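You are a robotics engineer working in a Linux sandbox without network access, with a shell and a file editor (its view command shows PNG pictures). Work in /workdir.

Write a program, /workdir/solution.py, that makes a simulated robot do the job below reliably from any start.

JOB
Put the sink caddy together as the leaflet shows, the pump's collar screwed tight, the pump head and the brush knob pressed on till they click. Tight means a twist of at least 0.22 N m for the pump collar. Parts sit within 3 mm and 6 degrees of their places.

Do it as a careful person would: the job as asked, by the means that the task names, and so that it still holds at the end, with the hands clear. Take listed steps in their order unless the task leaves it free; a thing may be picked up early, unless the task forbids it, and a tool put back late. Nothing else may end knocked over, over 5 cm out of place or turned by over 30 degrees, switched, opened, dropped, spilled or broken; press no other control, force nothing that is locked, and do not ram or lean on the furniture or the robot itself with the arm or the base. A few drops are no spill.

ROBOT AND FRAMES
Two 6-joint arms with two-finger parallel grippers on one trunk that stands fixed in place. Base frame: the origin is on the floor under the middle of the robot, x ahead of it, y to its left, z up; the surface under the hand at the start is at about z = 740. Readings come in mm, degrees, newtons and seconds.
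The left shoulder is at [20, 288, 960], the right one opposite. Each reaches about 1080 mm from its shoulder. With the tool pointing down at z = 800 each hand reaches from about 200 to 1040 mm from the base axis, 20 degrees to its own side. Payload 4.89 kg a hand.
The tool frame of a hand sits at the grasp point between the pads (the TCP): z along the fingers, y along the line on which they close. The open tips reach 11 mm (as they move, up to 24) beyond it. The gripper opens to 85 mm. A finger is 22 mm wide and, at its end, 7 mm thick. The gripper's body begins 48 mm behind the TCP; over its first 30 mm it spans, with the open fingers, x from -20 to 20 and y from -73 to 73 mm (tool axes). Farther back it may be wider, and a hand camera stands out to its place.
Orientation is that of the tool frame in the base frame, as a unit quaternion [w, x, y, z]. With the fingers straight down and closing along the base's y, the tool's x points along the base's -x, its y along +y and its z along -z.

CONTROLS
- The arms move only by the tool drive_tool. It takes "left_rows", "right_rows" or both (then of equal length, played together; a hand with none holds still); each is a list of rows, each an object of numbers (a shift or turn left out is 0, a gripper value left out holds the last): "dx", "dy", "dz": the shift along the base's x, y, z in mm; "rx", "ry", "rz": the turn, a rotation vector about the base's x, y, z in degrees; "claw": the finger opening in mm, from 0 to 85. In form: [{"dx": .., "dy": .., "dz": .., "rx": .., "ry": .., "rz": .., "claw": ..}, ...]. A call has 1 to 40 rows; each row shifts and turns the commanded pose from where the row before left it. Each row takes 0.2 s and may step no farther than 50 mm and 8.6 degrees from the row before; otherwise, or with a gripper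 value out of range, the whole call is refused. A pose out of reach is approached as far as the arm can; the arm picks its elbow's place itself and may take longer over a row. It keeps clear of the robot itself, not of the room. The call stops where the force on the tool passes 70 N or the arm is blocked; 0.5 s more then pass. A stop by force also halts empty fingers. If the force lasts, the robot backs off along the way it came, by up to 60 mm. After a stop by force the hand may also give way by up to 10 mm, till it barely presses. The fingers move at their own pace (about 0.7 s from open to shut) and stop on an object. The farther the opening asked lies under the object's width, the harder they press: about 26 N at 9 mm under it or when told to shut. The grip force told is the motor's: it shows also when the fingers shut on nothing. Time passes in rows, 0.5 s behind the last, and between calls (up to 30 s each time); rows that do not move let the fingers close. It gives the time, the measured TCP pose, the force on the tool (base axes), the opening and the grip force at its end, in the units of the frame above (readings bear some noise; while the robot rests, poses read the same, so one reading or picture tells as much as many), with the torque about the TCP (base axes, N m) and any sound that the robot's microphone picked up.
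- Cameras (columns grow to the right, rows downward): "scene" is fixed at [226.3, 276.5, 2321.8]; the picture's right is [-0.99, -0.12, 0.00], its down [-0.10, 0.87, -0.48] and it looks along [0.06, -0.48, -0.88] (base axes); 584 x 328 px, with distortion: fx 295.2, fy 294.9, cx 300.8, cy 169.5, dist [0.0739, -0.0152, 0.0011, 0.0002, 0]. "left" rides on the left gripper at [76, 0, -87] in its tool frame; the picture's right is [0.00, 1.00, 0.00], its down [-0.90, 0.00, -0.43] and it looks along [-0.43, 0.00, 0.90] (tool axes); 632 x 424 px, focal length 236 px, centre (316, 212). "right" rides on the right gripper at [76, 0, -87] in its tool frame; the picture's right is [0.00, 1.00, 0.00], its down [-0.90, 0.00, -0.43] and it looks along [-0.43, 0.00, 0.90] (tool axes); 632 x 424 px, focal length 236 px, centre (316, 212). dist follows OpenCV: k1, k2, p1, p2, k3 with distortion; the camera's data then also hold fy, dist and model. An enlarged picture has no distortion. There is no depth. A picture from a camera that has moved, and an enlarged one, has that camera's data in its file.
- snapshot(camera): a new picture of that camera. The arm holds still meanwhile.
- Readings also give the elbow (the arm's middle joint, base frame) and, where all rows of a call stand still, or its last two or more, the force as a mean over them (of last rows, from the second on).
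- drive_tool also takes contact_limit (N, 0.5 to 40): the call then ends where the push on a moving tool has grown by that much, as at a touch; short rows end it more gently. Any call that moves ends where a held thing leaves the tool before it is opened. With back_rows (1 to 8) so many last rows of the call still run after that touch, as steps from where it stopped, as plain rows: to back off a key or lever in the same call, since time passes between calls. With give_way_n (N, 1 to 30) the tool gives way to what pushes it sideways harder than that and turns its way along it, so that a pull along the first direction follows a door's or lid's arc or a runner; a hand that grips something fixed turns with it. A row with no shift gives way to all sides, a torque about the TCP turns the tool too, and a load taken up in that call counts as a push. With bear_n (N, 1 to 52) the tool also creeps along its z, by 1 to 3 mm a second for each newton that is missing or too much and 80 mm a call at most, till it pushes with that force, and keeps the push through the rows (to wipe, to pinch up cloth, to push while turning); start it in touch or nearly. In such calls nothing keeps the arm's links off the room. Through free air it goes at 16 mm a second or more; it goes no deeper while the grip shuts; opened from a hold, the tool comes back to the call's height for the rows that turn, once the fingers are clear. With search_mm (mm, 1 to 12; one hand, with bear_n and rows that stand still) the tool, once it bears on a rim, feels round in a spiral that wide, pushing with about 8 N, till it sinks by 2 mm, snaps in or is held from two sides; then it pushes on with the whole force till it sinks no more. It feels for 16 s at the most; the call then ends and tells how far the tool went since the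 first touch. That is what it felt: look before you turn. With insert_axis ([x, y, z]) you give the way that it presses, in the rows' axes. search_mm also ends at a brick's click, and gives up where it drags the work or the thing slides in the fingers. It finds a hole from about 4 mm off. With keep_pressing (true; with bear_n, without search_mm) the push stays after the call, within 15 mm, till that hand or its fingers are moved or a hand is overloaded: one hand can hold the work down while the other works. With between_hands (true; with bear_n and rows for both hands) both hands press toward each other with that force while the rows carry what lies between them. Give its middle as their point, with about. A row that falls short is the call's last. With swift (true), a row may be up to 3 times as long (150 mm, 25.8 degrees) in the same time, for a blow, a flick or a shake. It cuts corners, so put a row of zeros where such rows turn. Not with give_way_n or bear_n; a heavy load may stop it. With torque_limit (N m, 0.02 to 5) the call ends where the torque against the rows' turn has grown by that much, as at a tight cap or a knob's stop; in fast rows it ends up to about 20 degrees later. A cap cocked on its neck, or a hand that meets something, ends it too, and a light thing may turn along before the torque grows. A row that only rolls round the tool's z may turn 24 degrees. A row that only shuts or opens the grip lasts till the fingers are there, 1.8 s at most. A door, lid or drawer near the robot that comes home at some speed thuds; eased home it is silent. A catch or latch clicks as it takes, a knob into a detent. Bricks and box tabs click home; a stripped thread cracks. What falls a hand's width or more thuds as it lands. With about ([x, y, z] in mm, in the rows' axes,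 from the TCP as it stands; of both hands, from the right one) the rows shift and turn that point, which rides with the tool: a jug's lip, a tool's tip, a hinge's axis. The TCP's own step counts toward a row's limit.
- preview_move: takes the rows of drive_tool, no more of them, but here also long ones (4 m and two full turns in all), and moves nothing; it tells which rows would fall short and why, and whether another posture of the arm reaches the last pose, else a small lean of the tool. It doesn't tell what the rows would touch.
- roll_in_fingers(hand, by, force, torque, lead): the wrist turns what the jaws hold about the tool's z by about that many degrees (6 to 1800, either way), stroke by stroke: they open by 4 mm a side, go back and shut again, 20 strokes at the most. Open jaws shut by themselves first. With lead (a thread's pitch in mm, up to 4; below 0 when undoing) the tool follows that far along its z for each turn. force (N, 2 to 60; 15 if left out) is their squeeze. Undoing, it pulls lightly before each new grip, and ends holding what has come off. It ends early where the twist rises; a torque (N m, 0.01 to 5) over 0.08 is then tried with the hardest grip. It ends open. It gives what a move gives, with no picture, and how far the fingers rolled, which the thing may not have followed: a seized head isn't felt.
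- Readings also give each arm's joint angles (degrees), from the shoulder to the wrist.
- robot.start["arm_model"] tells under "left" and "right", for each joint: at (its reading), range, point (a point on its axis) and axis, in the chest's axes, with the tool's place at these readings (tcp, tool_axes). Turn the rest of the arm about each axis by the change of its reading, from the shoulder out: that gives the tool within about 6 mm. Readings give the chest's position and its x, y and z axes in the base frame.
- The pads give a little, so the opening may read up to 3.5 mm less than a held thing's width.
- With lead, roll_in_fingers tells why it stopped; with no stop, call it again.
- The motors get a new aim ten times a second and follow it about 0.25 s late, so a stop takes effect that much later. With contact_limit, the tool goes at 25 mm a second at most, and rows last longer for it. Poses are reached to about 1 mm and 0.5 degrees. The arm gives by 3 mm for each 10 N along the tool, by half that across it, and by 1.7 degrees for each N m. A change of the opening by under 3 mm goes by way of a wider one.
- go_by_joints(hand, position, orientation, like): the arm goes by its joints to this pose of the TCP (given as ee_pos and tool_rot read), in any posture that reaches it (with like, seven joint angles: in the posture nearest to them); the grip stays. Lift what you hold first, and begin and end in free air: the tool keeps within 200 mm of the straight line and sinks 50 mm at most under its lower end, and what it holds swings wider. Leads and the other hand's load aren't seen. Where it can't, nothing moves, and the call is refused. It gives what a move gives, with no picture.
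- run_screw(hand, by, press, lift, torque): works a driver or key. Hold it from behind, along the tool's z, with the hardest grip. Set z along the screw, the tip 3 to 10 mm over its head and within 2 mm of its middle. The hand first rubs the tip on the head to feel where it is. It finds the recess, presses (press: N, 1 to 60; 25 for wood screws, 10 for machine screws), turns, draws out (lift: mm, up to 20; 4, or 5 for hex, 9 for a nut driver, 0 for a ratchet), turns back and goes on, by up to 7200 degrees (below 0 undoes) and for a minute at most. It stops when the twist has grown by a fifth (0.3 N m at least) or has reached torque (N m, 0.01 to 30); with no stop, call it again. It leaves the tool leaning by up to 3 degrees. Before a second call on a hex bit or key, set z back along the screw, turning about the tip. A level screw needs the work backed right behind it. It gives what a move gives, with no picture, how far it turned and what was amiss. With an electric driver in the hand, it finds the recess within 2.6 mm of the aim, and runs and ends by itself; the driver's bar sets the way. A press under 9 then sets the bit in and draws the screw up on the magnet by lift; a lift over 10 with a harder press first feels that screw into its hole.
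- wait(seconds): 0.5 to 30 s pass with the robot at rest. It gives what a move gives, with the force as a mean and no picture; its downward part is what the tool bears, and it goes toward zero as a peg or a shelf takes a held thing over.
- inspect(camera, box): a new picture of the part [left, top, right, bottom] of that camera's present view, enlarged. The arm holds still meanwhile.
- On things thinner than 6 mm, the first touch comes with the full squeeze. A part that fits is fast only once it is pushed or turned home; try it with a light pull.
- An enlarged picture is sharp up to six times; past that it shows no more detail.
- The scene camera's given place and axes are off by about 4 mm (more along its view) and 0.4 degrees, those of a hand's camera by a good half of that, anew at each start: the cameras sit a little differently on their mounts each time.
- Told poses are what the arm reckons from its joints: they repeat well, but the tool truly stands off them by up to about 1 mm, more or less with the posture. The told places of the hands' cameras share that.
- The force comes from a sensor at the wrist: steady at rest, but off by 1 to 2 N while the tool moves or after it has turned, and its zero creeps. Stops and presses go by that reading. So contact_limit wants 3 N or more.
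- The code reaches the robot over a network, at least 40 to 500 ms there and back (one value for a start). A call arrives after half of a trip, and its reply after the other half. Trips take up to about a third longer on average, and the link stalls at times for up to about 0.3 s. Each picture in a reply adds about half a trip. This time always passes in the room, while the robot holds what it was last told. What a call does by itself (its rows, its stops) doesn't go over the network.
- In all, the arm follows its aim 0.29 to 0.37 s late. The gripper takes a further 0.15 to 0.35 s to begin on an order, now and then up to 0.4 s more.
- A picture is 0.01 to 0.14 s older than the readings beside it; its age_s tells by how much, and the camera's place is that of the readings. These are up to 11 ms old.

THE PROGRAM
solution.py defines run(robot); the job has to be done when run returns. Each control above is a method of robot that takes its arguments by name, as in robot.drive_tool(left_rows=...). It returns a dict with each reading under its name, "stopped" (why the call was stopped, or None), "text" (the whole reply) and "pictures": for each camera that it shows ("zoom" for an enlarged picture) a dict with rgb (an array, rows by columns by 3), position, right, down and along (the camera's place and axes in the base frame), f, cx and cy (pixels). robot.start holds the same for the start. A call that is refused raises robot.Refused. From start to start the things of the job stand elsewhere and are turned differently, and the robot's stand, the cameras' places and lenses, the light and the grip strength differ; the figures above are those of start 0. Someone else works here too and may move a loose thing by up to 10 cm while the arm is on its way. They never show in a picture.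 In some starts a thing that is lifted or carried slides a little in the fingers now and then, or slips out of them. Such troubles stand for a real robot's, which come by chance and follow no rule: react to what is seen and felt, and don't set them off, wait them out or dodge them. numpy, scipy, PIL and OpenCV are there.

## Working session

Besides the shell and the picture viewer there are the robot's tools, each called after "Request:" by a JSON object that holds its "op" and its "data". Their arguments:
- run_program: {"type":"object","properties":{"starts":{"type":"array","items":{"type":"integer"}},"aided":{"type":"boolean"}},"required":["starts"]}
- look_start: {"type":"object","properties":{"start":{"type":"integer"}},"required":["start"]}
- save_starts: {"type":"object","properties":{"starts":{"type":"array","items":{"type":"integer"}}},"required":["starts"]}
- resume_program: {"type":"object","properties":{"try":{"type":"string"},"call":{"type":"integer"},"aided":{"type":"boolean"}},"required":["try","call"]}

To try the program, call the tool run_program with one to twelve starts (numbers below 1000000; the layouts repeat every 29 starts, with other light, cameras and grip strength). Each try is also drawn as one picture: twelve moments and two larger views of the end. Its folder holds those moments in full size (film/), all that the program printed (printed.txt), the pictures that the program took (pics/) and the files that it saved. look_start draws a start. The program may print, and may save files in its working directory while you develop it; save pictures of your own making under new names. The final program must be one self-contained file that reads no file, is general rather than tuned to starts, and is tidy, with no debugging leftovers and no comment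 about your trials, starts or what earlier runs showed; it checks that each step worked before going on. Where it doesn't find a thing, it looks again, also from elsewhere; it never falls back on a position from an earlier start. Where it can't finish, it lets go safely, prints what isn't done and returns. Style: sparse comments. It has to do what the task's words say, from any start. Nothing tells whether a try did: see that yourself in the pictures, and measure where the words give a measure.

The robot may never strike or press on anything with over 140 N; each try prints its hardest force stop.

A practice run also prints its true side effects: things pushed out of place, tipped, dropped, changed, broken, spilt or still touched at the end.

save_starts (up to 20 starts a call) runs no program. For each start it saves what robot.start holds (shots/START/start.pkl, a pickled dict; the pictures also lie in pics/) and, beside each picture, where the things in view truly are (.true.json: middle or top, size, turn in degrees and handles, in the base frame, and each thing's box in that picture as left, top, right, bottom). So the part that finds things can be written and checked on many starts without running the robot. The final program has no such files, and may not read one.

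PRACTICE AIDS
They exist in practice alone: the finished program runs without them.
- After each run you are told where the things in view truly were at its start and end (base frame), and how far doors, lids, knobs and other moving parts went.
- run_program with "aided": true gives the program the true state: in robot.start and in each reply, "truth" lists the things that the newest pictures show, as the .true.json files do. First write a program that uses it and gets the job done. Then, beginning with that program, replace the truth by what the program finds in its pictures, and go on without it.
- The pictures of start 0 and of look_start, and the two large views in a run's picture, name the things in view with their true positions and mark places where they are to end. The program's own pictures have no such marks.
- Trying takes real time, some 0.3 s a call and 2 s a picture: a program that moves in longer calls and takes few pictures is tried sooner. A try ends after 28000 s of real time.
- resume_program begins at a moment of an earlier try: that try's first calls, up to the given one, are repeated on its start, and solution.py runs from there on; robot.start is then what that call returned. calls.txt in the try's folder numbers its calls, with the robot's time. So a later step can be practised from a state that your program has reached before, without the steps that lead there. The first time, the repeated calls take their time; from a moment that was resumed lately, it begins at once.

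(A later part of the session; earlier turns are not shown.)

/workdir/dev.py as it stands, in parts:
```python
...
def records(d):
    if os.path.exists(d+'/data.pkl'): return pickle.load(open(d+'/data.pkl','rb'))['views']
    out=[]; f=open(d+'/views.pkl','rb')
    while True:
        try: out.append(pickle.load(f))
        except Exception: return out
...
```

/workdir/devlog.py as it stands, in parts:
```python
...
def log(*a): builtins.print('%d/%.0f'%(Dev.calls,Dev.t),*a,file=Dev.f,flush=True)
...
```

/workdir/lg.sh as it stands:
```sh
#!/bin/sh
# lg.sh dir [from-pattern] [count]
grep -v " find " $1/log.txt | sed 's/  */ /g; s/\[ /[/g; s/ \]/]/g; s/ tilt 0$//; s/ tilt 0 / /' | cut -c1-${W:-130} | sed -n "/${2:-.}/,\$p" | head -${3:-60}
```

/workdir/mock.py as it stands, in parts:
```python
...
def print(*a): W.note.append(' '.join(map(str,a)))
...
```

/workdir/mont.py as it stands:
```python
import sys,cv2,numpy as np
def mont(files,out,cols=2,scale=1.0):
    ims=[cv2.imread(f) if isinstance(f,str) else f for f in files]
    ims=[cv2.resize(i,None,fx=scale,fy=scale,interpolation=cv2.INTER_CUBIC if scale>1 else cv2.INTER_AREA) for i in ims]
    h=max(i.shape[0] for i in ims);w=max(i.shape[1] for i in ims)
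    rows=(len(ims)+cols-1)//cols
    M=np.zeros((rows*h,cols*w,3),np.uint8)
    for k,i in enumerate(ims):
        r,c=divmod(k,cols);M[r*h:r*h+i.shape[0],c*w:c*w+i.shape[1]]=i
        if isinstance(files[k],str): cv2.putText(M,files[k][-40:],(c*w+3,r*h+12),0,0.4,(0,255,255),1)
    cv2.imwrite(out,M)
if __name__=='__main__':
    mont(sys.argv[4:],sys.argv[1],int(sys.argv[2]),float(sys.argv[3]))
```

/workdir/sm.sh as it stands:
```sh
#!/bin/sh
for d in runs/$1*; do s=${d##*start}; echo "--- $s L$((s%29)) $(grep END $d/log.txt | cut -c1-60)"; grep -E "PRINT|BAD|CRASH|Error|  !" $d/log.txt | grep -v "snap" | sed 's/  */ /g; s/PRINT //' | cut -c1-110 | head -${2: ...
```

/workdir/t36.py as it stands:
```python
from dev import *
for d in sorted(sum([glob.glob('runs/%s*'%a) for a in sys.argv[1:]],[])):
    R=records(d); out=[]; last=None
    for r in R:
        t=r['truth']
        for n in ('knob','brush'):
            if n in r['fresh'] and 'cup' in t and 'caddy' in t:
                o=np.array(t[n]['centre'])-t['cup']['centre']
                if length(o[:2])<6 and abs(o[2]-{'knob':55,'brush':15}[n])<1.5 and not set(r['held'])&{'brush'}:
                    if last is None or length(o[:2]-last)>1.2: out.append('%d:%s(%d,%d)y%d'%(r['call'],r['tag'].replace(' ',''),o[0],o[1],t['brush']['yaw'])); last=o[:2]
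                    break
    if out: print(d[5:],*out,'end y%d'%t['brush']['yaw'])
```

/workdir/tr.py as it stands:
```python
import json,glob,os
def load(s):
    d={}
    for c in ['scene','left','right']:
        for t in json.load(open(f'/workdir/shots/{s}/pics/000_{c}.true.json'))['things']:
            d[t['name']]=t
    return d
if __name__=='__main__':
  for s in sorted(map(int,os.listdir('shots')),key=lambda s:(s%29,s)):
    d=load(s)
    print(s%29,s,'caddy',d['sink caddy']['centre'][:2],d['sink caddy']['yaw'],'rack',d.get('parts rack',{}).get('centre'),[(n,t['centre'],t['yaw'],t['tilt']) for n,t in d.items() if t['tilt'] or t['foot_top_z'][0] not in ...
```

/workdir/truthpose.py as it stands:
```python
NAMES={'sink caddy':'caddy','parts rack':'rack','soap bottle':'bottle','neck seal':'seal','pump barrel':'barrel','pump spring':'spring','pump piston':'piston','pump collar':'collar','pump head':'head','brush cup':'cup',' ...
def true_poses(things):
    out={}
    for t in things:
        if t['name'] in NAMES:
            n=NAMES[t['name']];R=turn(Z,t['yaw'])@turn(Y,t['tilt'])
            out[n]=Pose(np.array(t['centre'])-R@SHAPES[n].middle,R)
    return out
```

View /workdir/view/l1.png

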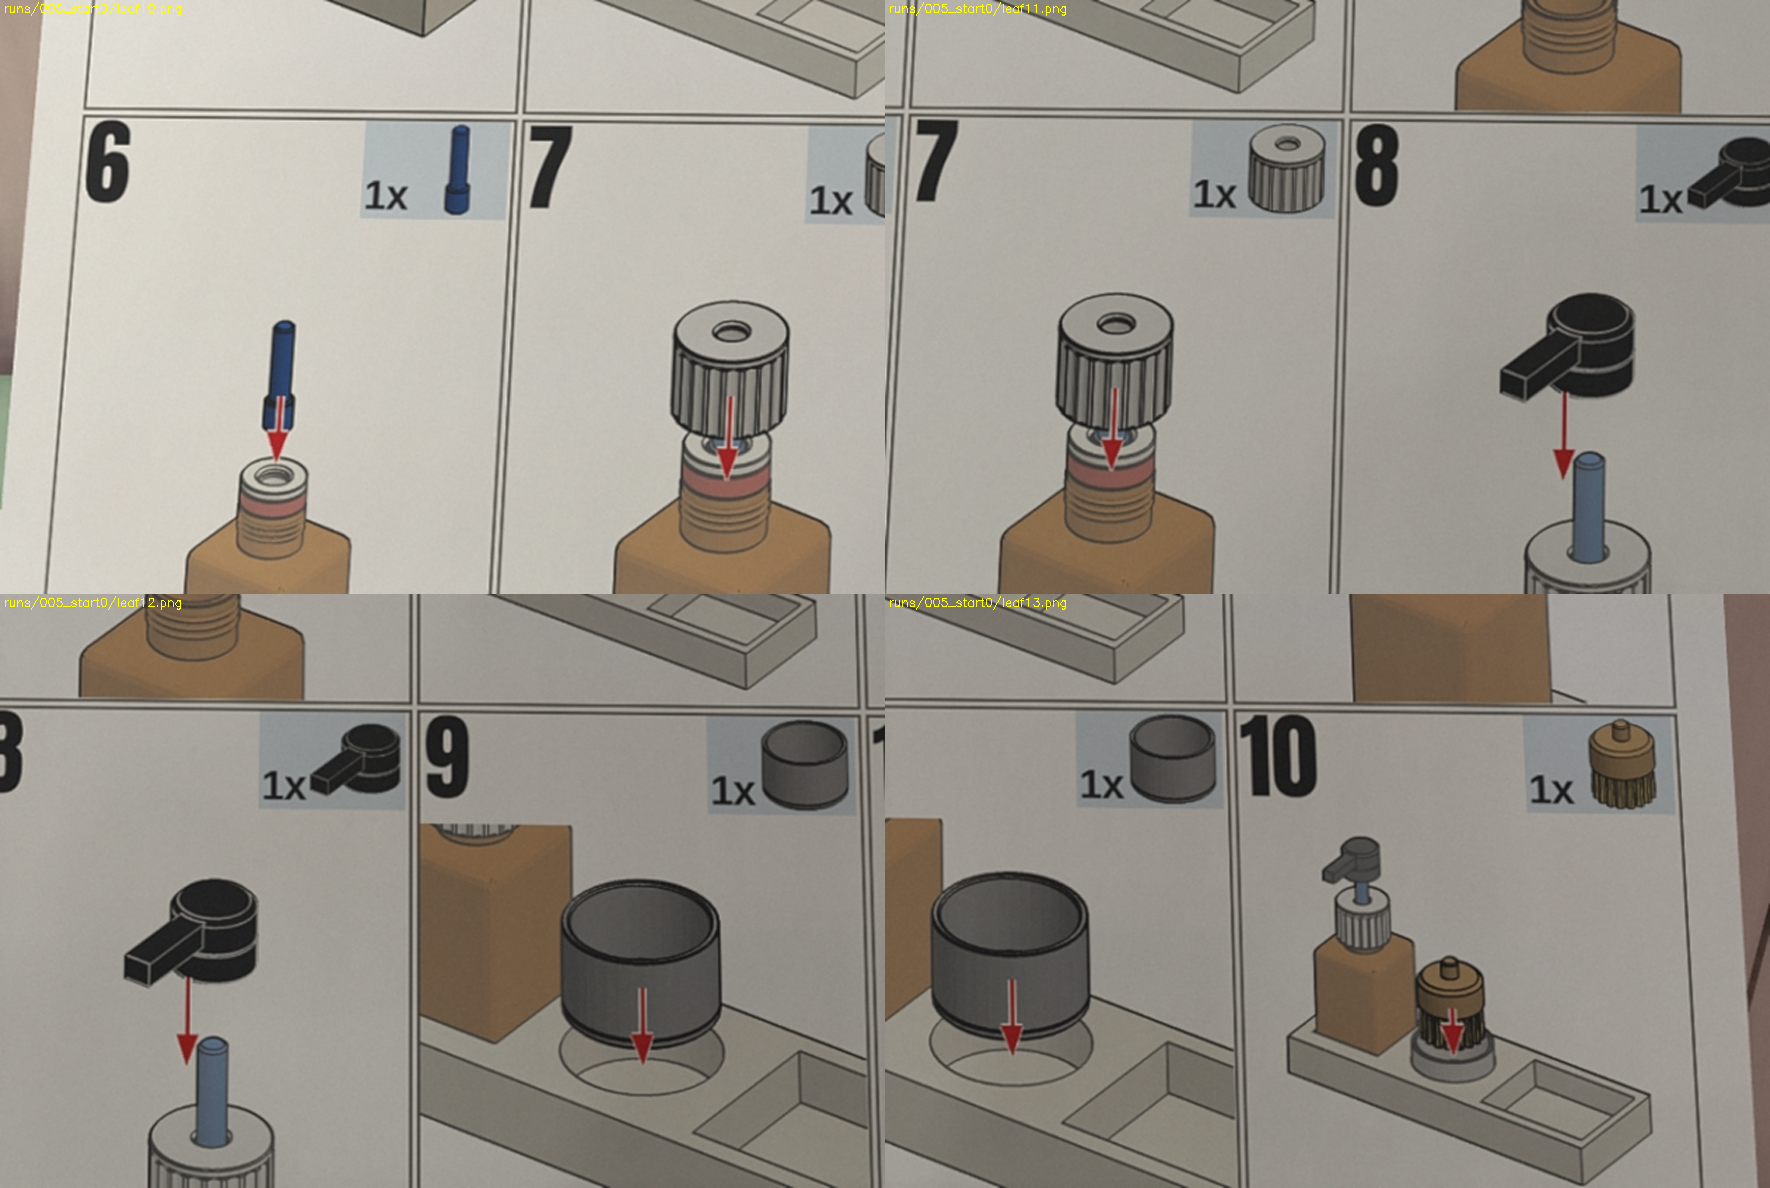

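Request:
{"op": "run_program", "data": {"starts": [183,220,221,222,223,224,226,227,229,230], "aided": true}}

```text
start 183: the program ran to its end; ended at 1468 s after 551 calls; force stops 0; side effects: none; picture: runs/035_start183/film.png
truly, at the start (base frame, mm): sink caddy middle [780.0, -140.0, 756.0], turned -90.0 degrees; drain grid middle [661.0, -338.0, 756.0], turned 154.0 degrees; sponge fin middle [889.0, 43.0, 799.0], turned -55.0 degrees; brush cup middle [881.0, -357.0, 758.0], turned 32.0 degrees; brush head middle [963.0, -224.0, 769.0], turned -100.0 degrees; soap bottle middle [651.0, -114.0, 794.0], turned -105.0 degrees; neck seal middle [682.0, -27.0, 744.0], turned 16.0 degrees; pump barrel middle [945.0, 81.0, 814.0], turned -55.0 degrees; pump spring middle [711.0, -37.0, 746.0], turned -109.0 degrees; pump piston middle [736.0, 16.0, 765.0], turned -109.0 degrees; brush knob middle [763.0, -338.0, 763.0], turned -44.0 degrees; pump collar middle [634.0, 52.0, 754.0], turned -22.0 degrees; pump head middle [895.0, -125.0, 751.0], turned 38.0 degrees; cracked seal middle [700.0, 370.0, 745.0], turned -90.0 degrees
truly, at the end (base frame, mm): sink caddy middle [780.0, -140.0, 756.0], turned -90.0 degrees; drain grid middle [780.0, -214.0, 767.0], turned 90.0 degrees; sponge fin middle [780.0, -214.0, 791.0], turned -90.0 degrees; brush cup middle [779.0, -129.0, 769.0], turned 94.0 degrees; brush head middle [779.0, -130.0, 784.0], turned -67.0 degrees; soap bottle middle [780.0, -57.0, 805.0], turned -92.0 degrees; neck seal middle [780.0, -58.0, 863.0], turned 27.0 degrees; pump barrel middle [780.0, -58.0, 819.0], turned -74.0 degrees; pump spring middle [780.0, -59.0, 839.0], turned -164.0 degrees; pump piston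 middle [779.0, -58.0, 881.0], turned -175.0 degrees; brush knob middle [779.0, -130.0, 824.0], turned -12.0 degrees; pump collar middle [780.0, -57.0, 859.0], turned -20.0 degrees; pump head middle [766.0, -58.0, 906.0], turned -90.0 degrees; new seal middle [700.0, 460.0, 745.0], turned -90.0 degrees; cracked seal middle [700.0, 370.0, 745.0], turned -90.0 degrees

start 220: the program ran to its end; ended at 1091 s after 489 calls; force stops 0; side effects: none; picture: runs/035_start220/film.png
truly, at the start (base frame, mm): sink caddy middle [811.0, 22.0, 756.0], turned -179.0 degrees; drain grid middle [699.0, -232.0, 756.0], turned -163.0 degrees; sponge fin middle [751.0, 185.0, 799.0], turned -106.0 degrees; brush cup middle [942.0, -168.0, 758.0], turned -5.0 degrees; brush head middle [829.0, -140.0, 769.0], turned 154.0 degrees; soap bottle middle [767.0, 319.0, 794.0], turned 17.0 degrees; neck seal middle [953.0, 126.0, 744.0], turned -104.0 degrees; pump barrel middle [816.0, 167.0, 814.0], turned -106.0 degrees; pump spring middle [660.0, -22.0, 757.0], turned -33.0 degrees; pump piston middle [658.0, 53.0, 765.0], turned 49.0 degrees; brush knob middle [915.0, -264.0, 763.0], turned -45.0 degrees; pump collar middle [652.0, 130.0, 754.0], turned 110.0 degrees; pump head middle [715.0, -101.0, 751.0], turned 26.0 degrees; parts rack middle [794.0, 199.0, 770.0], turned -106.0 degrees; cracked seal middle [700.0, 470.0, 745.0], turned -90.0 degrees; new seal middle [700.0, 560.0, 745.0], turned -90.0 degrees
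truly, at the end (base frame, mm): sink caddy middle [811.0, 21.0, 756.0], turned -179.0 degrees; drain grid middle [739.0, 20.0, 767.0], turned 1.0 degrees; sponge fin middle [739.0, 21.0, 791.0], turned -179.0 degrees; brush cup middle [823.0, 22.0, 769.0], turned -4.0 degrees; brush head middle [823.0, 21.0, 784.0], turned -176.0 degrees; soap bottle middle [894.0, 23.0, 805.0], turned 0.0 degrees; neck seal middle [894.0, 24.0, 863.0], turned -76.0 degrees; pump barrel middle [894.0, 24.0, 819.0], turned -125.0 degrees; pump spring middle [894.0, 24.0, 839.0], turned -28.0 degrees; pump piston middle [894.0, 23.0, 881.0], turned 44.0 degrees; brush knob middle [823.0, 21.0, 824.0], turned 0.0 degrees; pump collar middle [894.0, 23.0, 859.0], turned 114.0 degrees; pump head middle [894.0, 37.0, 906.0], turned -179.0 degrees; cracked seal middle [700.0, 470.0, 745.0], turned -90.0 degrees

start 221: the program ran to its end; ended at 1433 s after 538 calls; force stops 0; side effects: none; picture: runs/035_start221/film.png
truly, at the start (base frame, mm): sink caddy middle [719.0, 19.0, 756.0], turned 99.0 degrees; drain grid middle [652.0, -210.0, 756.0], turned 164.0 degrees; sponge fin middle [834.0, 253.0, 799.0], turned -101.0 degrees; brush cup middle [845.0, 157.0, 758.0], turned -1.0 degrees; brush head middle [840.0, -159.0, 769.0], turned -138.0 degrees; soap bottle middle [647.0, 270.0, 794.0], turned -133.0 degrees; neck seal middle [805.0, 408.0, 744.0], turned -127.0 degrees; pump barrel middle [835.0, 319.0, 772.0], turned 78.0 degrees; pump spring middle [825.0, 63.0, 757.0], turned 94.0 degrees; pump piston middle [827.0, -46.0, 765.0], turned 84.0 degrees; brush knob middle [762.0, -195.0, 763.0], turned 23.0 degrees; pump collar middle [604.0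, 95.0, 754.0], turned -10.0 degrees; pump head middle [730.0, 387.0, 751.0], turned -103.0 degrees; cracked seal middle [700.0, 570.0, 745.0], turned -90.0 degrees; new seal middle [700.0, 660.0, 745.0], turned -90.0 degrees
truly, at the end (base frame, mm): sink caddy middle [719.0, 19.0, 756.0], turned 99.0 degrees; drain grid middle [707.0, 91.0, 767.0], turned 99.0 degrees; sponge fin middle [707.0, 91.0, 791.0], turned -81.0 degrees; brush cup middle [721.0, 7.0, 769.0], turned -40.0 degrees; brush head middle [720.0, 6.0, 784.0], turned -92.0 degrees; soap bottle middle [733.0, -62.0, 805.0], turned -82.0 degrees; neck seal middle [732.0, -62.0, 863.0], turned 179.0 degrees; pump barrel middle [732.0, -63.0, 819.0], turned 62.0 degrees; pump spring middle [732.0, -63.0, 839.0], turned 52.0 degrees; pump piston middle [733.0, -62.0, 881.0], turned 37.0 degrees; brush knob middle [720.0, 6.0, 824.0], turned 84.0 degrees; pump collar middle [733.0, -62.0, 859.0], turned 9.0 degrees; pump head middle [748.0, -60.0, 906.0], turned 99.0 degrees

start 222: the program ran to its end; ended at 1398 s after 572 calls; force stops 0; side effects: none; picture: runs/035_start222/film.png
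truly, at the start (base frame, mm): sink caddy middle [757.0, 11.0, 756.0], turned -93.0 degrees; drain grid middle [700.0, -172.0, 756.0], turned -11.0 degrees; sponge fin middle [874.0, 198.0, 799.0], turned -79.0 degrees; brush cup middle [903.0, -96.0, 758.0], turned 102.0 degrees; brush head middle [871.0, -177.0, 769.0], turned -24.0 degrees; soap bottle middle [786.0, 227.0, 794.0], turned -159.0 degrees; neck seal middle [867.0, -9.0, 744.0], turned -116.0 degrees; pump barrel middle [941.0, 211.0, 814.0], turned -79.0 degrees; pump spring middle [667.0, 52.0, 757.0], turned -36.0 degrees; pump piston middle [956.0, 0.0, 765.0], turned 151.0 degrees; brush knob middle [638.0, -61.0, 763.0], turned 32.0 degrees; pump collar middle [806.0, 333.0, 754.0], turned 170.0 degrees; pump head middle [653.0, 201.0, 751.0], turned 21.0 degrees
truly, at the end (base frame, mm): sink caddy middle [757.0, 11.0, 756.0], turned -93.0 degrees; drain grid middle [752.0, -61.0, 767.0], turned 87.0 degrees; sponge fin middle [752.0, -61.0, 791.0], turned -93.0 degrees; brush cup middle [758.0, 24.0, 769.0], turned 147.0 degrees; brush head middle [755.0, 24.0, 784.0], turned 9.0 degrees; soap bottle middle [762.0, 94.0, 805.0], turned 175.0 degrees; pump barrel middle [762.0, 94.0, 819.0], turned -98.0 degrees; pump spring middle [761.0, 93.0, 839.0], turned -11.0 degrees; pump piston middle [761.0, 94.0, 881.0], turned 151.0 degrees; brush knob middle [755.0, 24.0, 824.0], turned 82.0 degrees; pump collar middle [762.0, 94.0, 859.0], turned -172.0 degrees; pump head middle [748.0, 95.0, 906.0], turned -93.0 degrees; cracked seal middle [700.0, 520.0, 745.0], turned -90.0 degrees

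start 223: the program ran to its end; ended at 1436 s after 646 calls; force stops 0; side effects: none; picture: runs/035_start223/film.png
truly, at the start (base frame, mm): sink caddy middle [680.0, -84.0, 756.0], turned -89.0 degrees; drain grid middle [702.0, -352.0, 756.0], turned -19.0 degrees; sponge fin middle [780.0, 34.0, 799.0], turned -88.0 degrees; brush cup middle [825.0, -231.0, 758.0], turned 103.0 degrees; brush head middle [987.0, -383.0, 769.0], turned -141.0 degrees; soap bottle middle [814.0, -54.0, 794.0], turned 114.0 degrees; neck seal middle [621.0, 154.0, 744.0], turned 79.0 degrees; pump barrel middle [848.0, 37.0, 814.0], turned -88.0 degrees; pump spring middle [820.0, -139.0, 757.0], turned 16.0 degrees; pump piston middle [883.0, 235.0, 765.0], turned -127.0 degrees; brush knob middle [677.0, -438.0, 763.0], turned 140.0 degrees; pump collar middle [715.0, 159.0, 754.0], turned -33.0 degrees; pump head middle [807.0, 266.0, 751.0], turned 110.0 degrees; cracked seal middle [700.0, 370.0, 745.0], turned -90.0 degrees; new seal middle [700.0, 460.0, 745.0], turned -90.0 degrees; scrap tray middle [860.0, 400.0, 752.0], turned -90.0 degrees
truly, at the end (base frame, mm): sink caddy middle [680.0, -84.0, 756.0], turned -89.0 degrees; drain grid middle [680.0, -157.0, 767.0], turned -89.0 degrees; sponge fin middle [680.0, -158.0, 791.0], turned -89.0 degrees; brush cup middle [679.0, -72.0, 769.0], turned 161.0 degrees; brush head middle [679.0, -73.0, 784.0], turned -101.0 degrees; soap bottle middle [678.0, -1.0, 805.0], turned 89.0 degrees; neck seal middle [678.0, -1.0, 863.0], turned 63.0 degrees; pump barrel middle [678.0, -1.0, 819.0], turned -97.0 degrees; pump spring middle [677.0, -2.0, 839.0], turned 33.0 degrees; pump piston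 middle [678.0, -1.0, 881.0], turned -164.0 degrees; brush knob middle [679.0, -73.0, 824.0], turned 170.0 degrees; pump collar middle [678.0, -1.0, 859.0], turned -45.0 degrees; pump head middle [664.0, -2.0, 906.0], turned -89.0 degrees; new seal middle [700.0, 460.0, 745.0], turned -90.0 degrees; cracked seal middle [700.0, 370.0, 745.0], turned -90.0 degrees

start 224: the program ran to its end; ended at 1299 s after 497 calls; force stops 0; side effects: none; picture: runs/035_start224/film.png
truly, at the start (base frame, mm): sink caddy middle [850.0, -1.0, 756.0], turned 0.0 degrees; drain grid middle [708.0, -127.0, 756.0], turned 55.0 degrees; sponge fin middle [791.0, 140.0, 799.0], turned -75.0 degrees; brush cup middle [643.0, -13.0, 758.0], turned 36.0 degrees; brush head middle [835.0, -159.0, 769.0], turned -153.0 degrees; soap bottle middle [695.0, 228.0, 794.0], turned -81.0 degrees; pump barrel middle [856.0, 157.0, 814.0], turned -75.0 degrees; pump spring middle [613.0, 120.0, 757.0], turned 64.0 degrees; pump piston middle [937.0, 144.0, 773.0], turned -16.0 degrees; brush knob middle [714.0, -268.0, 763.0], turned -110.0 degrees; pump collar middle [901.0, 314.0, 754.0], turned 96.0 degrees; pump head middle [688.0, 97.0, 751.0], turned -70.0 degrees; cracked seal middle [700.0, 520.0, 745.0], turned -90.0 degrees; new seal middle [700.0, 610.0, 745.0], turned -90.0 degrees; scrap tray middle [860.0, 550.0, 752.0], turned -90.0 degrees; parts rack middle [821.0, 173.0, 770.0], turned -75.0 degrees
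truly, at the end (base frame, mm): sink caddy middle [850.0, -1.0, 756.0], turned 0.0 degrees; drain grid middle [923.0, -1.0, 767.0], turned 180.0 degrees; sponge fin middle [923.0, -2.0, 791.0], turned 0.0 degrees; brush cup middle [838.0, -1.0, 769.0], turned 157.0 degrees; brush head middle [838.0, -1.0, 784.0], turned 148.0 degrees; soap bottle middle [767.0, 0.0, 805.0], turned -92.0 degrees; pump barrel middle [767.0, 0.0, 819.0], turned -65.0 degrees; pump spring middle [766.0, 0.0, 839.0], turned 45.0 degrees; pump piston middle [767.0, -1.0, 881.0], turned -44.0 degrees; brush knob middle [838.0, -1.0, 824.0], turned -140.0 degrees; pump collar middle [767.0, 0.0, 859.0], turned -1.0 degrees; pump head middle [766.0, -16.0, 906.0], turned -1.0 degrees; cracked seal middle [700.0, 520.0, 745.0], turned -90.0 degrees

start 226: the program ran to its end; ended at 1501 s after 597 calls; force stops 0; side effects: none; picture: runs/035_start226/film.png
truly, at the start (base frame, mm): sink caddy middle [856.0, -212.0, 756.0], turned 6.0 degrees; drain grid middle [726.0, -366.0, 756.0], turned 77.0 degrees; sponge fin middle [840.0, 84.0, 799.0], turned -83.0 degrees; brush cup middle [734.0, -85.0, 758.0], turned -56.0 degrees; brush head middle [667.0, -237.0, 769.0], turned -40.0 degrees; soap bottle middle [742.0, 224.0, 794.0], turned 7.0 degrees; neck seal middle [749.0, 16.0, 744.0], turned -45.0 degrees; pump barrel middle [934.0, 113.0, 773.0], turned 104.0 degrees; pump spring middle [695.0, 58.0, 757.0], turned 22.0 degrees; pump piston middle [809.0, 13.0, 765.0], turned 5.0 degrees; brush knob middle [835.0, -101.0, 763.0], turned 151.0 degrees; pump collar middle [663.0, -3.0, 754.0], turned -101.0 degrees; pump head middle [873.0, 274.0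, 751.0], turned 93.0 degrees; cracked seal middle [700.0, 370.0, 745.0], turned -90.0 degrees; new seal middle [700.0, 460.0, 745.0], turned -90.0 degrees; scrap tray middle [860.0, 400.0, 752.0], turned -90.0 degrees
truly, at the end (base frame, mm): sink caddy middle [856.0, -212.0, 756.0], turned 6.0 degrees; drain grid middle [927.0, -204.0, 767.0], turned 6.0 degrees; sponge fin middle [928.0, -204.0, 791.0], turned 6.0 degrees; brush cup middle [844.0, -213.0, 769.0], turned -102.0 degrees; brush head middle [843.0, -213.0, 784.0], turned -68.0 degrees; soap bottle middle [773.0, -221.0, 805.0], turned 5.0 degrees; neck seal middle [774.0, -221.0, 863.0], turned -78.0 degrees; pump barrel middle [774.0, -221.0, 819.0], turned -145.0 degrees; pump spring middle [774.0, -221.0, 839.0], turned -40.0 degrees; pump piston middle [773.0, -221.0, 881.0], turned -32.0 degrees; brush knob middle [843.0, -213.0, 824.0], turned 106.0 degrees; pump collar middle [773.0, -221.0, 859.0], turned -172.0 degrees; pump head middle [775.0, -235.0, 906.0], turned 7.0 degrees; new seal middle [700.0, 460.0, 745.0], turned -90.0 degrees; cracked seal middle [700.0, 370.0, 745.0], turned -90.0 degrees

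start 227: the program ran to its end; ended at 1143 s after 471 calls; force stops 0; side effects: none; picture: runs/035_start227/film.png
truly, at the start (base frame, mm): sink caddy middle [788.0, -89.0, 756.0], turned -86.0 degrees; drain grid middle [896.0, -335.0, 756.0], turned -177.0 degrees; sponge fin middle [812.0, 93.0, 799.0], turned -94.0 degrees; brush cup middle [672.0, -166.0, 758.0], turned 82.0 degrees; brush head middle [680.0, -323.0, 769.0], turned -178.0 degrees; soap bottle middle [669.0, 243.0, 794.0], turned 62.0 degrees; neck seal middle [930.0, -29.0, 744.0], turned -75.0 degrees; pump barrel middle [879.0, 89.0, 814.0], turned -94.0 degrees; pump spring middle [618.0, 104.0, 757.0], turned 155.0 degrees; pump piston middle [757.0, 62.0, 765.0], turned -121.0 degrees; brush knob middle [903.0, -131.0, 763.0], turned -129.0 degrees; pump collar middle [862.0, 215.0, 754.0], turned 58.0 degrees; pump head middle [763.0, 295.0, 751.0], turned 133.0 degrees; cracked seal middle [700.0, 420.0, 745.0], turned -90.0 degrees; parts rack middle [851.0, 116.0, 770.0], turned -94.0 degrees; new seal middle [700.0, 510.0, 745.0], turned -90.0 degrees
truly, at the end (base frame, mm): sink caddy middle [788.0, -89.0, 756.0], turned -86.0 degrees; drain grid middle [793.0, -162.0, 767.0], turned -86.0 degrees; sponge fin middle [794.0, -163.0, 791.0], turned -86.0 degrees; brush cup middle [787.0, -77.0, 769.0], turned 127.0 degrees; brush head middle [787.0, -77.0, 784.0], turned -117.0 degrees; soap bottle middle [782.0, -6.0, 805.0], turned 93.0 degrees; neck seal middle [781.0, -6.0, 863.0], turned -94.0 degrees; pump barrel middle [781.0, -6.0, 819.0], turned -100.0 degrees; pump spring middle [780.0, -6.0, 839.0], turned 145.0 degrees; pump piston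 middle [781.0, -6.0, 881.0], turned 169.0 degrees; brush knob middle [787.0, -77.0, 824.0], turned -84.0 degrees; pump collar middle [782.0, -6.0, 859.0], turned 16.0 degrees; pump head middle [768.0, -7.0, 906.0], turned -85.0 degrees; cracked seal middle [700.0, 420.0, 745.0], turned -90.0 degrees; new seal middle [700.0, 510.0, 745.0], turned -90.0 degrees

start 229: the program ran to its end; ended at 1082 s after 469 calls; force stops 0; side effects: none; picture: runs/035_start229/film.png
truly, at the start (base frame, mm): sink caddy middle [738.0, 39.0, 756.0], turned -87.0 degrees; drain grid middle [753.0, -174.0, 756.0], turned 66.0 degrees; sponge fin middle [808.0, 241.0, 799.0], turned -56.0 degrees; brush cup middle [961.0, -108.0, 758.0], turned -102.0 degrees; brush head middle [907.0, 83.0, 769.0], turned 83.0 degrees; soap bottle middle [892.0, -15.0, 794.0], turned 87.0 degrees; neck seal middle [627.0, -23.0, 744.0], turned -6.0 degrees; pump barrel middle [865.0, 279.0, 814.0], turned -56.0 degrees; pump spring middle [843.0, 149.0, 757.0], turned -54.0 degrees; pump piston middle [682.0, 322.0, 765.0], turned -120.0 degrees; brush knob middle [666.0, -135.0, 763.0], turned 110.0 degrees; pump collar middle [897.0, 411.0, 754.0], turned 142.0 degrees; pump head middle [669.0, 214.0, 751.0], turned 127.0 degrees; cracked seal middle [700.0, 570.0, 745.0], turned -90.0 degrees; parts rack middle [826.0, 283.0, 770.0], turned -56.0 degrees; new seal middle [700.0, 660.0, 745.0], turned -90.0 degrees
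truly, at the end (base frame, mm): sink caddy middle [738.0, 39.0, 756.0], turned -87.0 degrees; drain grid middle [742.0, -35.0, 767.0], turned 93.0 degrees; sponge fin middle [741.0, -35.0, 791.0], turned -87.0 degrees; brush cup middle [737.0, 51.0, 769.0], turned -57.0 degrees; brush head middle [737.0, 50.0, 784.0], turned 146.0 degrees; soap bottle middle [733.0, 121.0, 805.0], turned 91.0 degrees; neck seal middle [734.0, 121.0, 863.0], turned 5.0 degrees; pump barrel middle [734.0, 121.0, 819.0], turned -76.0 degrees; pump piston middle [732.0, 121.0, 881.0], turned -144.0 degrees; brush knob middle [737.0, 50.0, 824.0], turned 156.0 degrees; pump collar middle [733.0, 121.0, 859.0], turned 112.0 degrees; pump head middle [718.0, 121.0, 906.0], turned -86.0 degrees

start 230: the program ran to its end; ended at 1611 s after 641 calls; force stops 0; side effects: none; picture: runs/035_start230/film.png
truly, at the start (base frame, mm): sink caddy middle [799.0, 16.0, 756.0], turned -10.0 degrees; drain grid middle [916.0, -235.0, 756.0], turned 168.0 degrees; sponge fin middle [770.0, 125.0, 799.0], turned -89.0 degrees; brush cup middle [1023.0, -202.0, 758.0], turned 95.0 degrees; brush head middle [692.0, -316.0, 769.0], turned -110.0 degrees; soap bottle middle [722.0, 364.0, 794.0], turned -117.0 degrees; neck seal middle [606.0, -104.0, 744.0], turned -107.0 degrees; pump barrel middle [838.0, 127.0, 814.0], turned -89.0 degrees; pump spring middle [816.0, 292.0, 757.0], turned 92.0 degrees; pump piston middle [925.0, 176.0, 765.0], turned 147.0 degrees; brush knob middle [656.0, -188.0, 763.0], turned -102.0 degrees; pump collar middle [766.0, 258.0, 754.0], turned 133.0 degrees; pump head middle [582.0, 171.0, 751.0], turned -28.0 degrees; parts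 rack middle [807.0, 151.0, 770.0], turned -89.0 degrees; cracked seal middle [700.0, 470.0, 745.0], turned -90.0 degrees; scrap tray middle [860.0, 500.0, 752.0], turned -90.0 degrees
truly, at the end (base frame, mm): sink caddy middle [799.0, 16.0, 756.0], turned -10.0 degrees; drain grid middle [871.0, 3.0, 767.0], turned 170.0 degrees; sponge fin middle [872.0, 3.0, 791.0], turned -10.0 degrees; brush cup middle [788.0, 19.0, 769.0], turned -147.0 degrees; brush head middle [787.0, 19.0, 784.0], turned -154.0 degrees; soap bottle middle [717.0, 31.0, 805.0], turned -102.0 degrees; neck seal middle [717.0, 31.0, 863.0], turned -97.0 degrees; pump barrel middle [718.0, 32.0, 819.0], turned -67.0 degrees; pump spring middle [717.0, 32.0, 839.0], turned 81.0 degrees; pump piston middle [717.0, 31.0, 881.0], turned 133.0 degrees; brush knob middle [787.0, 19.0, 824.0], turned -117.0 degrees; pump collar middle [717.0, 31.0, 859.0], turned 135.0 degrees; pump head middle [715.0, 18.0, 906.0], turned -10.0 degrees; cracked seal middle [700.0, 470.0, 745.0], turned -90.0 degrees
```

```bash
cd /workdir; ./sm.sh 035 9 | grep -v " done$"; python t36.py 035; ./lg.sh runs/035_start222 "== knob" 13 | tail -9; tail -18 runs/035_start222/log.txt | sed 's/  */ /g' | cut -c1-120
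```

```text
--- 183 L9 551/1468 END real 1660 cpu 126 MB 257 views 170
367/1007 check brush BAD [-0.2 2.5 -0.6]
371/1018 check brush BAD [-0.2 2.5 -0.3]
410/1121 ! None stopped in row 8 (right hand): the held thing left the tool; the commanded pose is now the
410/1121 knob: the knob slipped
--- 220 L17 489/1091 END real 1431 cpu 106 MB 306 views 126
--- 221 L18 538/1433 END real 1618 cpu 179 MB 258 views 162
335/896 ! None stopped in row 8 (left hand): the held thing left the tool; the commanded pose is now the 
335/896 cup: the cup slipped
--- 222 L19 572/1398 END real 1694 cpu 115 MB 265 views 163
387/948 check brush BAD [ 2.6 -0.1 -0.4]
394/976 check brush BAD [ 2.5 -0.2 -1.5]
428/1070 knob: the knob has moved
500/1223 check knob BAD [-2.3 0.1 0.2]
--- 223 L20 646/1436 END real 1595 cpu 114 MB 277 views 197
182/344 barrel: the barrel does not go in
482/1090 brush: the brush slipped
--- 224 L21 497/1299 END real 1502 cpu 108 MB 322 views 137
--- 226 L23 597/1501 END real 1821 cpu 150 MB 279 views 168
343/913 head: the fingers missed the head
421/1086 check head BAD [ 0.7 -2.2 0.3]
427/1110 check head BAD [ 0.7 -2. 0.8]
--- 227 L24 471/1143 END real 1364 cpu 98 MB 303 views 132
--- 229 L26 469/1082 END real 1326 cpu 105 MB 303 views 133
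424/970 check grid BAD [ 3.9 -0.6 -0.2]
--- 230 L27 641/1611 END real 1752 cpu 199 MB 254 views 214
330/835 cup: the cup has moved
375/951 cup: no way to grasp the cup
417/1046 cup: no way to grasp the cup
546/1380 check knob BAD [-1.2 2.3 -0.1]
550/1387 check knob BAD [-1.2 2.3 0.1]
035_start183 365:brush(-1,3)y-57 395:brush(0,0)y-67 end y-67
035_start220 389:brush(1,0)y-176 416:knob(0,-1)y-176 end y-176
035_start221 433:brush(-1,-1)y-92 end y-92
035_start222 385:brush(2,0)y9 419:brush(-2,0)y9 end y9
035_start223 552:brush(0,-1)y-101 end y-101
035_start224 393:brush(-1,0)y148 end y148
035_start226 501:brush(-1,0)y-68 end y-68
035_start227 374:brush(0,0)y-117 end y-117
035_start229 357:brush(2,0)y146 393:knob(0,-1)y146 end y146
035_start230 509:brush(0,1)y-154 544:knob(-1,2)y-154 569:knob(-1,0)y-154 end y-154
428/1070 PRINT knob: the knob has moved
466/1136 survey 21 [0.95, 0.97]
466/1136 track knob v124,116,128,118 q0.14 [742.4 29.7 43.5] t0 y-93 err [101.4 24.7 43.5]
466/1136 == knob
472/1164 track brush v132,133 q0.69 [755.8 23.6 14.9] t0 y45 err [-0.2 -0.4 0.1]
476/1172 track knob v134,135 q0.81 [640.5 4.6 0.] t0 y0 err [-0.5 -0.4 0.]
476/1172 pick knob right w36 open58 cost 0.0
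479/1178 seen knob v136 q0.86 [0.2 0.1 -0.]
484/1189 held knob v137 q0.79 d [-0.2 -0. -0.] r [-0. -0. 0.] err [0.1 -0.1 -0.1]
537/1313 == fin
541/1323 track fin v152,153 q0.80 [873.3 198. 20.7] t0 y-79 err [-0.7 0. -1. ] tilt 0 dyaw -0
541/1323 pick fin left tilt 0 w6 open28 cost 0.0
544/1328 seen fin v154 q0.85 [ 0. -0.4 0. ]
549/1339 held fin v155 q0.81 d [-0.2 -0.1 -0.1] r [-0. -0. -0.] err [-1. -0. -1.9] tilt 0 dyaw -0
551/1348 held fin v156 q0.73 d [0.1 0. 0. ] r [-0.1 0. 0. ] err [-1.5 -0.1 3.5] tilt 0 dyaw 0
551/1348 seen grid v156 q0.72 [-0.2 -0. 0. ]
554/1357 feel 4 True left [-0.1 0.4 4.8] F [ 0.1 -0.1 0.3] foot 17.3
562/1370 track fin v157,158 q0.77 [750.4 -61.2 13. ] t0 y87 err [-1.6 -0.2 -0.7] tilt 0 dyaw 0
562/1370 check fin OK [-0.2 -0.1 -1. ]
562/1370 == head
566/1377 track head v159,160 q0.73 [760.2 93.4 154.4] t0 y-93 err [-1.3 -0.7 -0.6] tilt 0 dyaw -0
566/1377 check head OK [-0.9 -0.1 -0.6]
566/1377 == knob
570/1385 track knob v161,162 q0.72 [754.3 23.6 59.9] t0 y60 err [-0.7 -0.4 -1.1] tilt 0
570/1385 check knob OK [-2.3 0.3 -1.1]
572/1398 PRINT done
572/1398 END real 1694 cpu 115 MB 265 views 163
```

```bash
cd /workdir && ./lg.sh runs/035_start222 "394.976" 13; ./lg.sh runs/035_start222 "484.1189" 11; echo; ./lg.sh runs/035_start223 "== barrel" 14; ./lg.sh runs/035_start223 "does not go" 6; echo; ./lg.sh runs/035_start230 "cup has moved" 24 | grep -v survey
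```

```text
394/976 track brush v99,100 q0.64 [758.8 23.3 13.5] t0 y45 err [-1.2 -0.7 -1.3]
394/976 check brush BAD [2.5 -0.2 -1.5]
401/1006 track brush v101,102 q0.67 [759.7 23.4 15.2] t0 y45 err [-0.3 -0.6 0.4]
401/1006 pick brush right w12 open34 cost 0.8
404/1014 seen brush v103 q0.69 [0.2 -0.4 -0.]
409/1026 held brush v104 q0.77 d [-0.2 -0.2 0.1] r [0. -0. -0.] err [0.3 0.1 0.]
411/1028 held brush v105 q0.75 d [-0.1 -0. 0.1] r [-0. -0. 0.] err [0. -0.2 0.7]
411/1028 seen cup v105 q0.70 [1.3 0. -0.]
413/1036 feel 4 True left [-0.4 0.1 1.7] F [-0.3 -0.5 1.] foot 15.2
421/1051 track brush v106,107 q0.67 [756.2 23.3 14.6] t0 y45 err [0.2 -0.7 -0.2]
421/1051 check brush OK [-1.1 0.2 -0.4]
421/1051 == knob
425/1064 track knob v108,109 q0.82 [637.9 -61.2 0.3] t0 y0 err [-0.1 -0.2 0.3]
484/1189 held knob v137 q0.79 d [-0.2 -0. -0.] r [-0. -0. 0.] err [0.1 -0.1 -0.1]
486/1194 held knob v138 q0.82 d [-0.1 0. -0.] r [-0. -0. 0.] err [0.1 -0.2 -0.3]
486/1194 seen brush v138 q0.68 [0.5 0.1 -0.]
488/1199 feel 4 False left [0.1 0.4 0.8] F [0. -0.4 2.6] foot 61.8
489/1202 ! snap stopped in row 13 (right hand): the force on the tool changed by as much as was asked; the
489/1202 feel 13 True left [0.7 -0.1 13.1] F [0.3 0.3 1.3] foot 61.1
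491/1207 feel 14 True left [0.8 -0.1 14.1] F [0.2 -0.3 1.1] foot 61.1
500/1223 track knob v139,140 q0.79 [754.9 23.6 61.2] t0 y60 err [-0.1 -0.4 0.2]
500/1223 check knob BAD [-2.3 0.1 0.2]
500/1223 == knob
507/1252 track knob v141,142 q0.74 [754. 23.5 60.2] t0 y60 err [-1. -0.5 -0.8]

101/208 == barrel
105/217 track bottle v44,45 q0.68 [678. -0.8 10.7] t0 y1 err [-0. 0.2 -0.3] dyaw 0
109/225 track barrel v46,47 q0.62 [847.8 36.7 22.4] t0 y-88 err [-0.2 -0.3 0.4]
109/225 pick barrel left tilt 15 w28 open50 cost 0.3
112/230 seen barrel v48 q0.64 [-0.4 0. -0.]
117/242 held barrel v49 q0.60 d [-1.2 -0.4 -0.5] r [0.1 -0. -0.] err [1.8 -0.4 -1.]
119/248 held barrel v50 q0.68 d [-0. -0.2 -0.1] r [0.1 0. -0.] err [1.4 -1.5 -1.4]
119/248 seen bottle v50 q0.51 [-0.2 0.2 -0.]
121/259 feel 4 True left [0.4 0.2 34.2] F [0. 0.3 1.4] foot 73.2
123/260 held barrel v51 q0.71 d [1.8 -0.1 -1.2] r [0.1 0.7 -0.] err [-0. -0.2 -0.4]
125/264 feel 4 True left [-0. 0.4 34.6] F [1. 0.2 0.3] foot 73.6
128/268 feel 4 True left [0. 0. 33.8] F [-0.6 0.4 0.3] foot 72.8
131/272 feel 4 True left [0. -0.4 34.5] F [0.6 -0.1 0.2] foot 73.5
135/278 feel 4 True left [-0.1 0.4 34.3] F [-0.1 -0.2 1.] foot 73.3
182/344 PRINT barrel: the barrel does not go in
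185/352 held barrel v55 q0.60 d [-0.1 0.1 0.] r [-0.1 -0. 0.] err [0.2 -0.6 -0.] tilt 1
188/362 feel 4 False left [0.1 -0.5 0.7] F [-0.3 0.4 3.3] foot 21.6
231/432 survey 24 [0.91, 0.97]
231/432 == barrel
235/449 track bottle v80,81 q0.75 [678.2 -0.9 11.1] t0 y1 err [0.2 0.1 0.1] dyaw 0

330/835 PRINT cup: the cup has moved
371/908 track cup v97,95,108 q0.64 [786.6 21.1 2.7] t6 y-11 err [-228.7 314.4 2.7]
371/908 == cup
375/951 track cup v114,115 q0.60 [788.4 17.6 40.3] t170 y169 err [-229.9 314.6 4.5]
375/951 PRINT cup: no way to grasp the cup
411/1018 == cup
417/1046 track cup v137,138 q0.54 [788.6 17.4 40.7] t169 y161 err [-229.6 314.8 4.9]
417/1046 PRINT cup: no way to grasp the cup
455/1114 track cup v143,156,160,147 q0.58 [788.2 19.8 0.] t0 y-11 err [-227.8 314.8 0.1]
455/1114 == cup
459/1157 track caddy v162,163 q0.90 [799.3 16.6 0.] t0 y-11 err [0.3 0.6 -0.3]
463/1167 track cup v164,165 q0.62 [1016.1 -295.1 0.] t0 y0 err [0.1 -0.1 0.1]
463/1167 pick cup right tilt 15 w56 open78 cost 0.7
466/1173 seen cup v166 q0.60 [-1.2 0.2 -0.]
470/1184 grip 54.9
472/1186 held cup v167 q0.60 d [0.6 -0.2 0.4] r [-0. 0.1 0.] err [-0.4 0.2 -0.7]
474/1194 held cup v168 q0.74 d [0. 0.1 0.1] r [-0. 0.1 0.] err [0. 0.4 -0.6]
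474/1194 seen caddy v168 q0.86 [0.1 -0.4 0.]
477/1202 feel 4 False left [0.2 0.2 -0.3] F [0. -0.1 0.] foot 16.7
485/1217 track cup v169,170 q0.76 [787.6 19.2 10.1] t0 y135 err [0.6 0.2 -0.8]
485/1217 check cup OK [-0.2 0.9 -0.9]
```

```bash
cd /workdir && sed -n '/== barrel/,/does not go/p' runs/035_start223/log.txt | grep -E "feel|held" | sed 's/  */ /g; s/feel 4 True left//' | cut -c1-100 | tail -20; python - <<'E'
from dev import *
import re
R=records('runs/035_start223')
for i in range(50,55): print(i,[(n,R[i]['truth'][n]['centre'],R[i]['truth'][n]['tilt']) for n in('barrel','seal','bottle') if n in R[i]['fresh']])
for d in sorted(glob.glob('runs/03[45]*')):
    cur=None; C=Counter()
    for l in open(d+'/log.txt'):
        if '== ' in l: cur=l.split()[-1]
        if 'feel 4' in l: C[cur]+=1
    print(d[-3:],{k:v for k,v in C.items() if v>1},end='; ')
E
```

```text
429/959  [ 0. -0.1 6.5] F [ 0.7 1. -0.2] foot 161.5
430/964 feel 13 True left [ 0.9 -0.1 12.9] F [0.6 0.3 0.9] foot 154.9
432/969 feel 14 True left [ 0.8 -0.1 13.7] F [-1.4 -0.1 1.8] foot 154.7
458/1031 held cup v130 q0.64 d [-0.2 -0.1 0. ] r [-0. 0.1 0. ] err [ 0.1 0.3 -0.3] tilt 0
460/1036 held cup v131 q0.74 d [-0. -0.1 0. ] r [ 0. 0. -0.] err [-0.8 0.3 -0.2] tilt 0
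462/1042 feel 4 False left [ 0.2 -0.2 -0.5] F [-0.5 -0.5 -0.9] foot 16.6
542/1206 held brush v166 q0.70 d [-0. -0. 0.3] r [ 0.2 0.6 -0.1] err [-0.3 -0.2 -0.4] tilt 0
544/1215 held brush v167 q0.83 d [-0. 0. 0.] r [ 0. 0. -0.] err [ 0.2 0.3 -0.2] tilt 1
546/1222 feel 4 False left [ 0.5 -0.2 0. ] F [ 0.4 0.2 -0.2] foot 21.0
566/1268 held knob v173 q0.78 d [-0.5 0. -0.1] r [-0. -0. -0.] err [0.2 0.3 0.7] tilt 0
568/1275 held knob v174 q0.83 d [-0.1 0. 0. ] r [-0. -0. -0.] err [-0.3 -0.4 0.3] tilt 1
570/1280 feel 4 False left [0.1 0.2 1.4] F [0.2 0.2 1.5] foot 62.4
571/1283 feel 13 True left [ 0.6 0.3 13.5] F [-0.3 -0.2 1.7] foot 61.5
573/1287 feel 14 True left [ 0.6 0.6 14.3] F [0.1 0.1 1.9] foot 61.3
599/1334 held grid v182 q0.66 d [-0.6 0. 0.1] r [0. 0. 0.] err [-0.6 0.4 0.2] tilt 0 dyaw -0
601/1339 held grid v183 q0.66 d [-0.1 -0. 0.1] r [ 0. 0. -0.1] err [-0. -0.4 -0.7] tilt 0 dyaw -0
603/1346  [-0. 0. 1.4] F [ 0.8 0.4 -0.6] foot 10.9
624/1384 held fin v189 q0.80 d [-1.1 -0.1 -0.3] r [ 0.2 -0.9 0.1] err [-0.7 -0. -0. ] tilt 0 dyaw 0
626/1391 held fin v190 q0.82 d [ 0.1 -0. -0. ] r [ 0. 0. -0.] err [-0.4 -0.6 0.1] tilt 1 dyaw 0
629/1400  [-0.2 -0.3 2.1] F [0. 0.5 0.6] foot 14.6
50 [('barrel', [676.0, 0.0, 936.0], 0), ('seal', [677.0, -2.0, 863.0], 0), ('bottle', [678.0, -1.0, 805.0], 0)]
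51 [('barrel', [677.0, 0.0, 869.0], 0), ('seal', [677.0, -1.0, 863.0], 0), ('bottle', [678.0, -1.0, 805.0], 0)]
52 [('barrel', [677.0, -1.0, 868.0], 1), ('seal', [678.0, -1.0, 863.0], 0), ('bottle', [678.0, -1.0, 805.0], 0)]
53 [('barrel', [680.0, -1.0, 868.0], 1), ('seal', [680.0, -1.0, 863.0], 0), ('bottle', [678.0, -1.0, 805.0], 0)]
54 [('barrel', [677.0, -2.0, 869.0], 1), ('seal', [678.0, 0.0, 863.0], 0), ('bottle', [678.0, -1.0, 805.0], 0)]
176 {'barrel': 2}; 178 {'barrel': 2, 'grid': 2}; 183 {}; 184 {'barrel': 8, 'collar': 2}; 187 {'bottle': 2, 'barrel': 3}; 190 {}; 209 {'collar': 2, 'brush': 2}; 215 {'grid': 2}; 217 {}; 218 {'barrel': 2, 'brush': 2}; 183 {'brush': 2}; 220 {}; 221 {'barrel': 2}; 222 {'brush': 2}; 223 {'barrel': 20, 'collar': 2}; 224 {'seal': 2}; 226 {'barrel': 2}; 227 {'collar': 2}; 229 {'collar': 2}; 230 {'barrel': 5, 'collar': 2}; 
```

```bash
cd /workdir && python - <<'E'
import glob,re
for d in sorted(glob.glob('runs/028*')+glob.glob('runs/03[2345]*')):
    cur=None; C={}
    for l in open(d+'/log.txt'):
        if '== ' in l: cur=l.split()[-1]
        if 'feel 4' in l: C.setdefault(cur,[]).append(l.split()[-1])
    o=['%s %s'%(k,' '.join(v)) for k,v in C.items() if len(v)>1 and k in('barrel','collar','grid','bottle','piston','fin','cup','spring')]
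    if o: print(d[-3:],*o)
E
sed -n '/== barrel/,/does not go/p' runs/035_start223/log.txt | grep -E "feel|held" | sed 's/  */ /g; s/feel 4 True left//' | cut -c1-100 | head -27 | tail -19
```

```text
151 collar 0.2 125.7 113.8
154 barrel 74.7 38.4
158 barrel 74.5 56.0 53.1 53.2 52.4 52.2 51.1 51.0 50.0 51.4 50.3 51.4 50.7 51.0 49.7 51.6 49.7 51.2 50.0 50.9 50.6 50.1 50.6 49.8 24.2 23.7 23.4 24.1 23.3 23.9 23.9 23.6 23.8 23.5 24.1 23.4 24.5 23.6 24.6 23.3 21.8 19.9 19.5 20.0 20.0 20.2 20.0 20.5 19.6 19.9 66.2 66.0 65.8 67.1 66.3 66.8 50.6 50.6 50.2 50.1 48.9 45.5 45.0 45.1 45.8 45.0 48.2 47.4 47.4 46.5 48.3 56.5
160 barrel 73.3 38.5
162 fin 19.9 20.1 20.1 20.1 19.9 19.9 20.0 20.1 20.1 20.4 20.3 20.4 20.1 20.5 20.2 20.5 19.7 19.7 20.5 15.0
168 barrel 2.7 73.4 38.1
176 barrel 3.4 37.7 spring 124.1 5.0 5.8
177 barrel 3.8 37.1
176 barrel 4.7 73.5
181 barrel 3.7 38.2
176 barrel 4.2 38.4
178 barrel 73.3 38.1 grid 32.6 12.0
184 barrel 73.0 72.6 72.8 74.2 73.0 72.9 72.7 38.4 collar 125.8 114.1
187 bottle 28.2 10.6 barrel 75.4 73.3 40.3
209 collar 126.3 115.1
215 grid 31.3 10.7
218 barrel 71.4 37.8
221 barrel 3.3 38.1
223 barrel 73.2 73.6 72.8 73.5 73.3 73.1 73.4 73.0 74.1 74.7 72.9 75.6 73.2 75.3 73.5 74.4 73.7 74.4 21.6 38.0 collar 129.8 114.6
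226 barrel 3.8 38.0
227 collar 125.4 114.2
229 collar 129.5 113.9
230 barrel 73.6 73.4 73.9 74.8 38.2 collar 125.6 114.3
138/283  [ 0.4 -0.5 34.1] F [0.5 0.4 0. ] foot 73.1
140/284 held barrel v52 q0.79 d [ 0.1 0. -0. ] r [-0. 0. 0.] err [ 0.1 -0.7 -0.1] tilt 1
142/287  [ 0.5 -0.5 34.4] F [0.3 0.2 0.5] foot 73.4
146/293  [-0.3 -0.1 34. ] F [0.6 0.4 1.6] foot 73.0
150/299  [ 0.5 -0.2 35. ] F [ 0.2 -0.8 0. ] foot 74.1
154/305  [ 0.9 0. 35.7] F [0.2 0.9 0.5] foot 74.7
157/309  [-0.2 0.1 33.8] F [-0.6 0.2 -0.2] foot 72.9
159/311 held barrel v53 q0.78 d [ 0. 0. -0.] r [-0. 0. 0.] err [0.2 0.2 0.1] tilt 1
161/314  [ 0.3 0. 36.7] F [-0.2 -0.7 0.8] foot 75.6
164/319  [ 0.3 -0.6 34.2] F [ 0. -1. 0.8] foot 73.2
167/323  [-0.1 -0.2 36.3] F [0.6 0.5 0.4] foot 75.3
170/328  [ 0. -0.2 34.5] F [-0.3 -1.5 0.7] foot 73.5
173/332  [ 0. -0.2 35.4] F [ 0.1 -0.1 0.2] foot 74.4
175/333 held barrel v54 q0.78 d [ 0. 0. -0.] r [-0. 0. 0.] err [ 0.3 -0.5 -0.1] tilt 1
177/337  [ 0.4 -0.3 34.7] F [-0.8 0.7 0.4] foot 73.7
181/342  [ 0.1 -0.6 35.4] F [ 0. 0.1 -0.5] foot 74.4
248/474 held barrel v85 q0.70 d [-0.3 -0.2 -0.1] r [ 0.1 -0. -0. ] err [0.5 0. 0.3] tilt 0
250/479 held barrel v86 q0.83 d [ 0. -0.2 -0. ] r [ 0.1 0. -0. ] err [ 0.5 -0.3 0. ] tilt 0
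253/495 feel 4 False left [ 0.3 0.1 -1. ] F [-0.4 0.2 -0.2] foot 38.0
```

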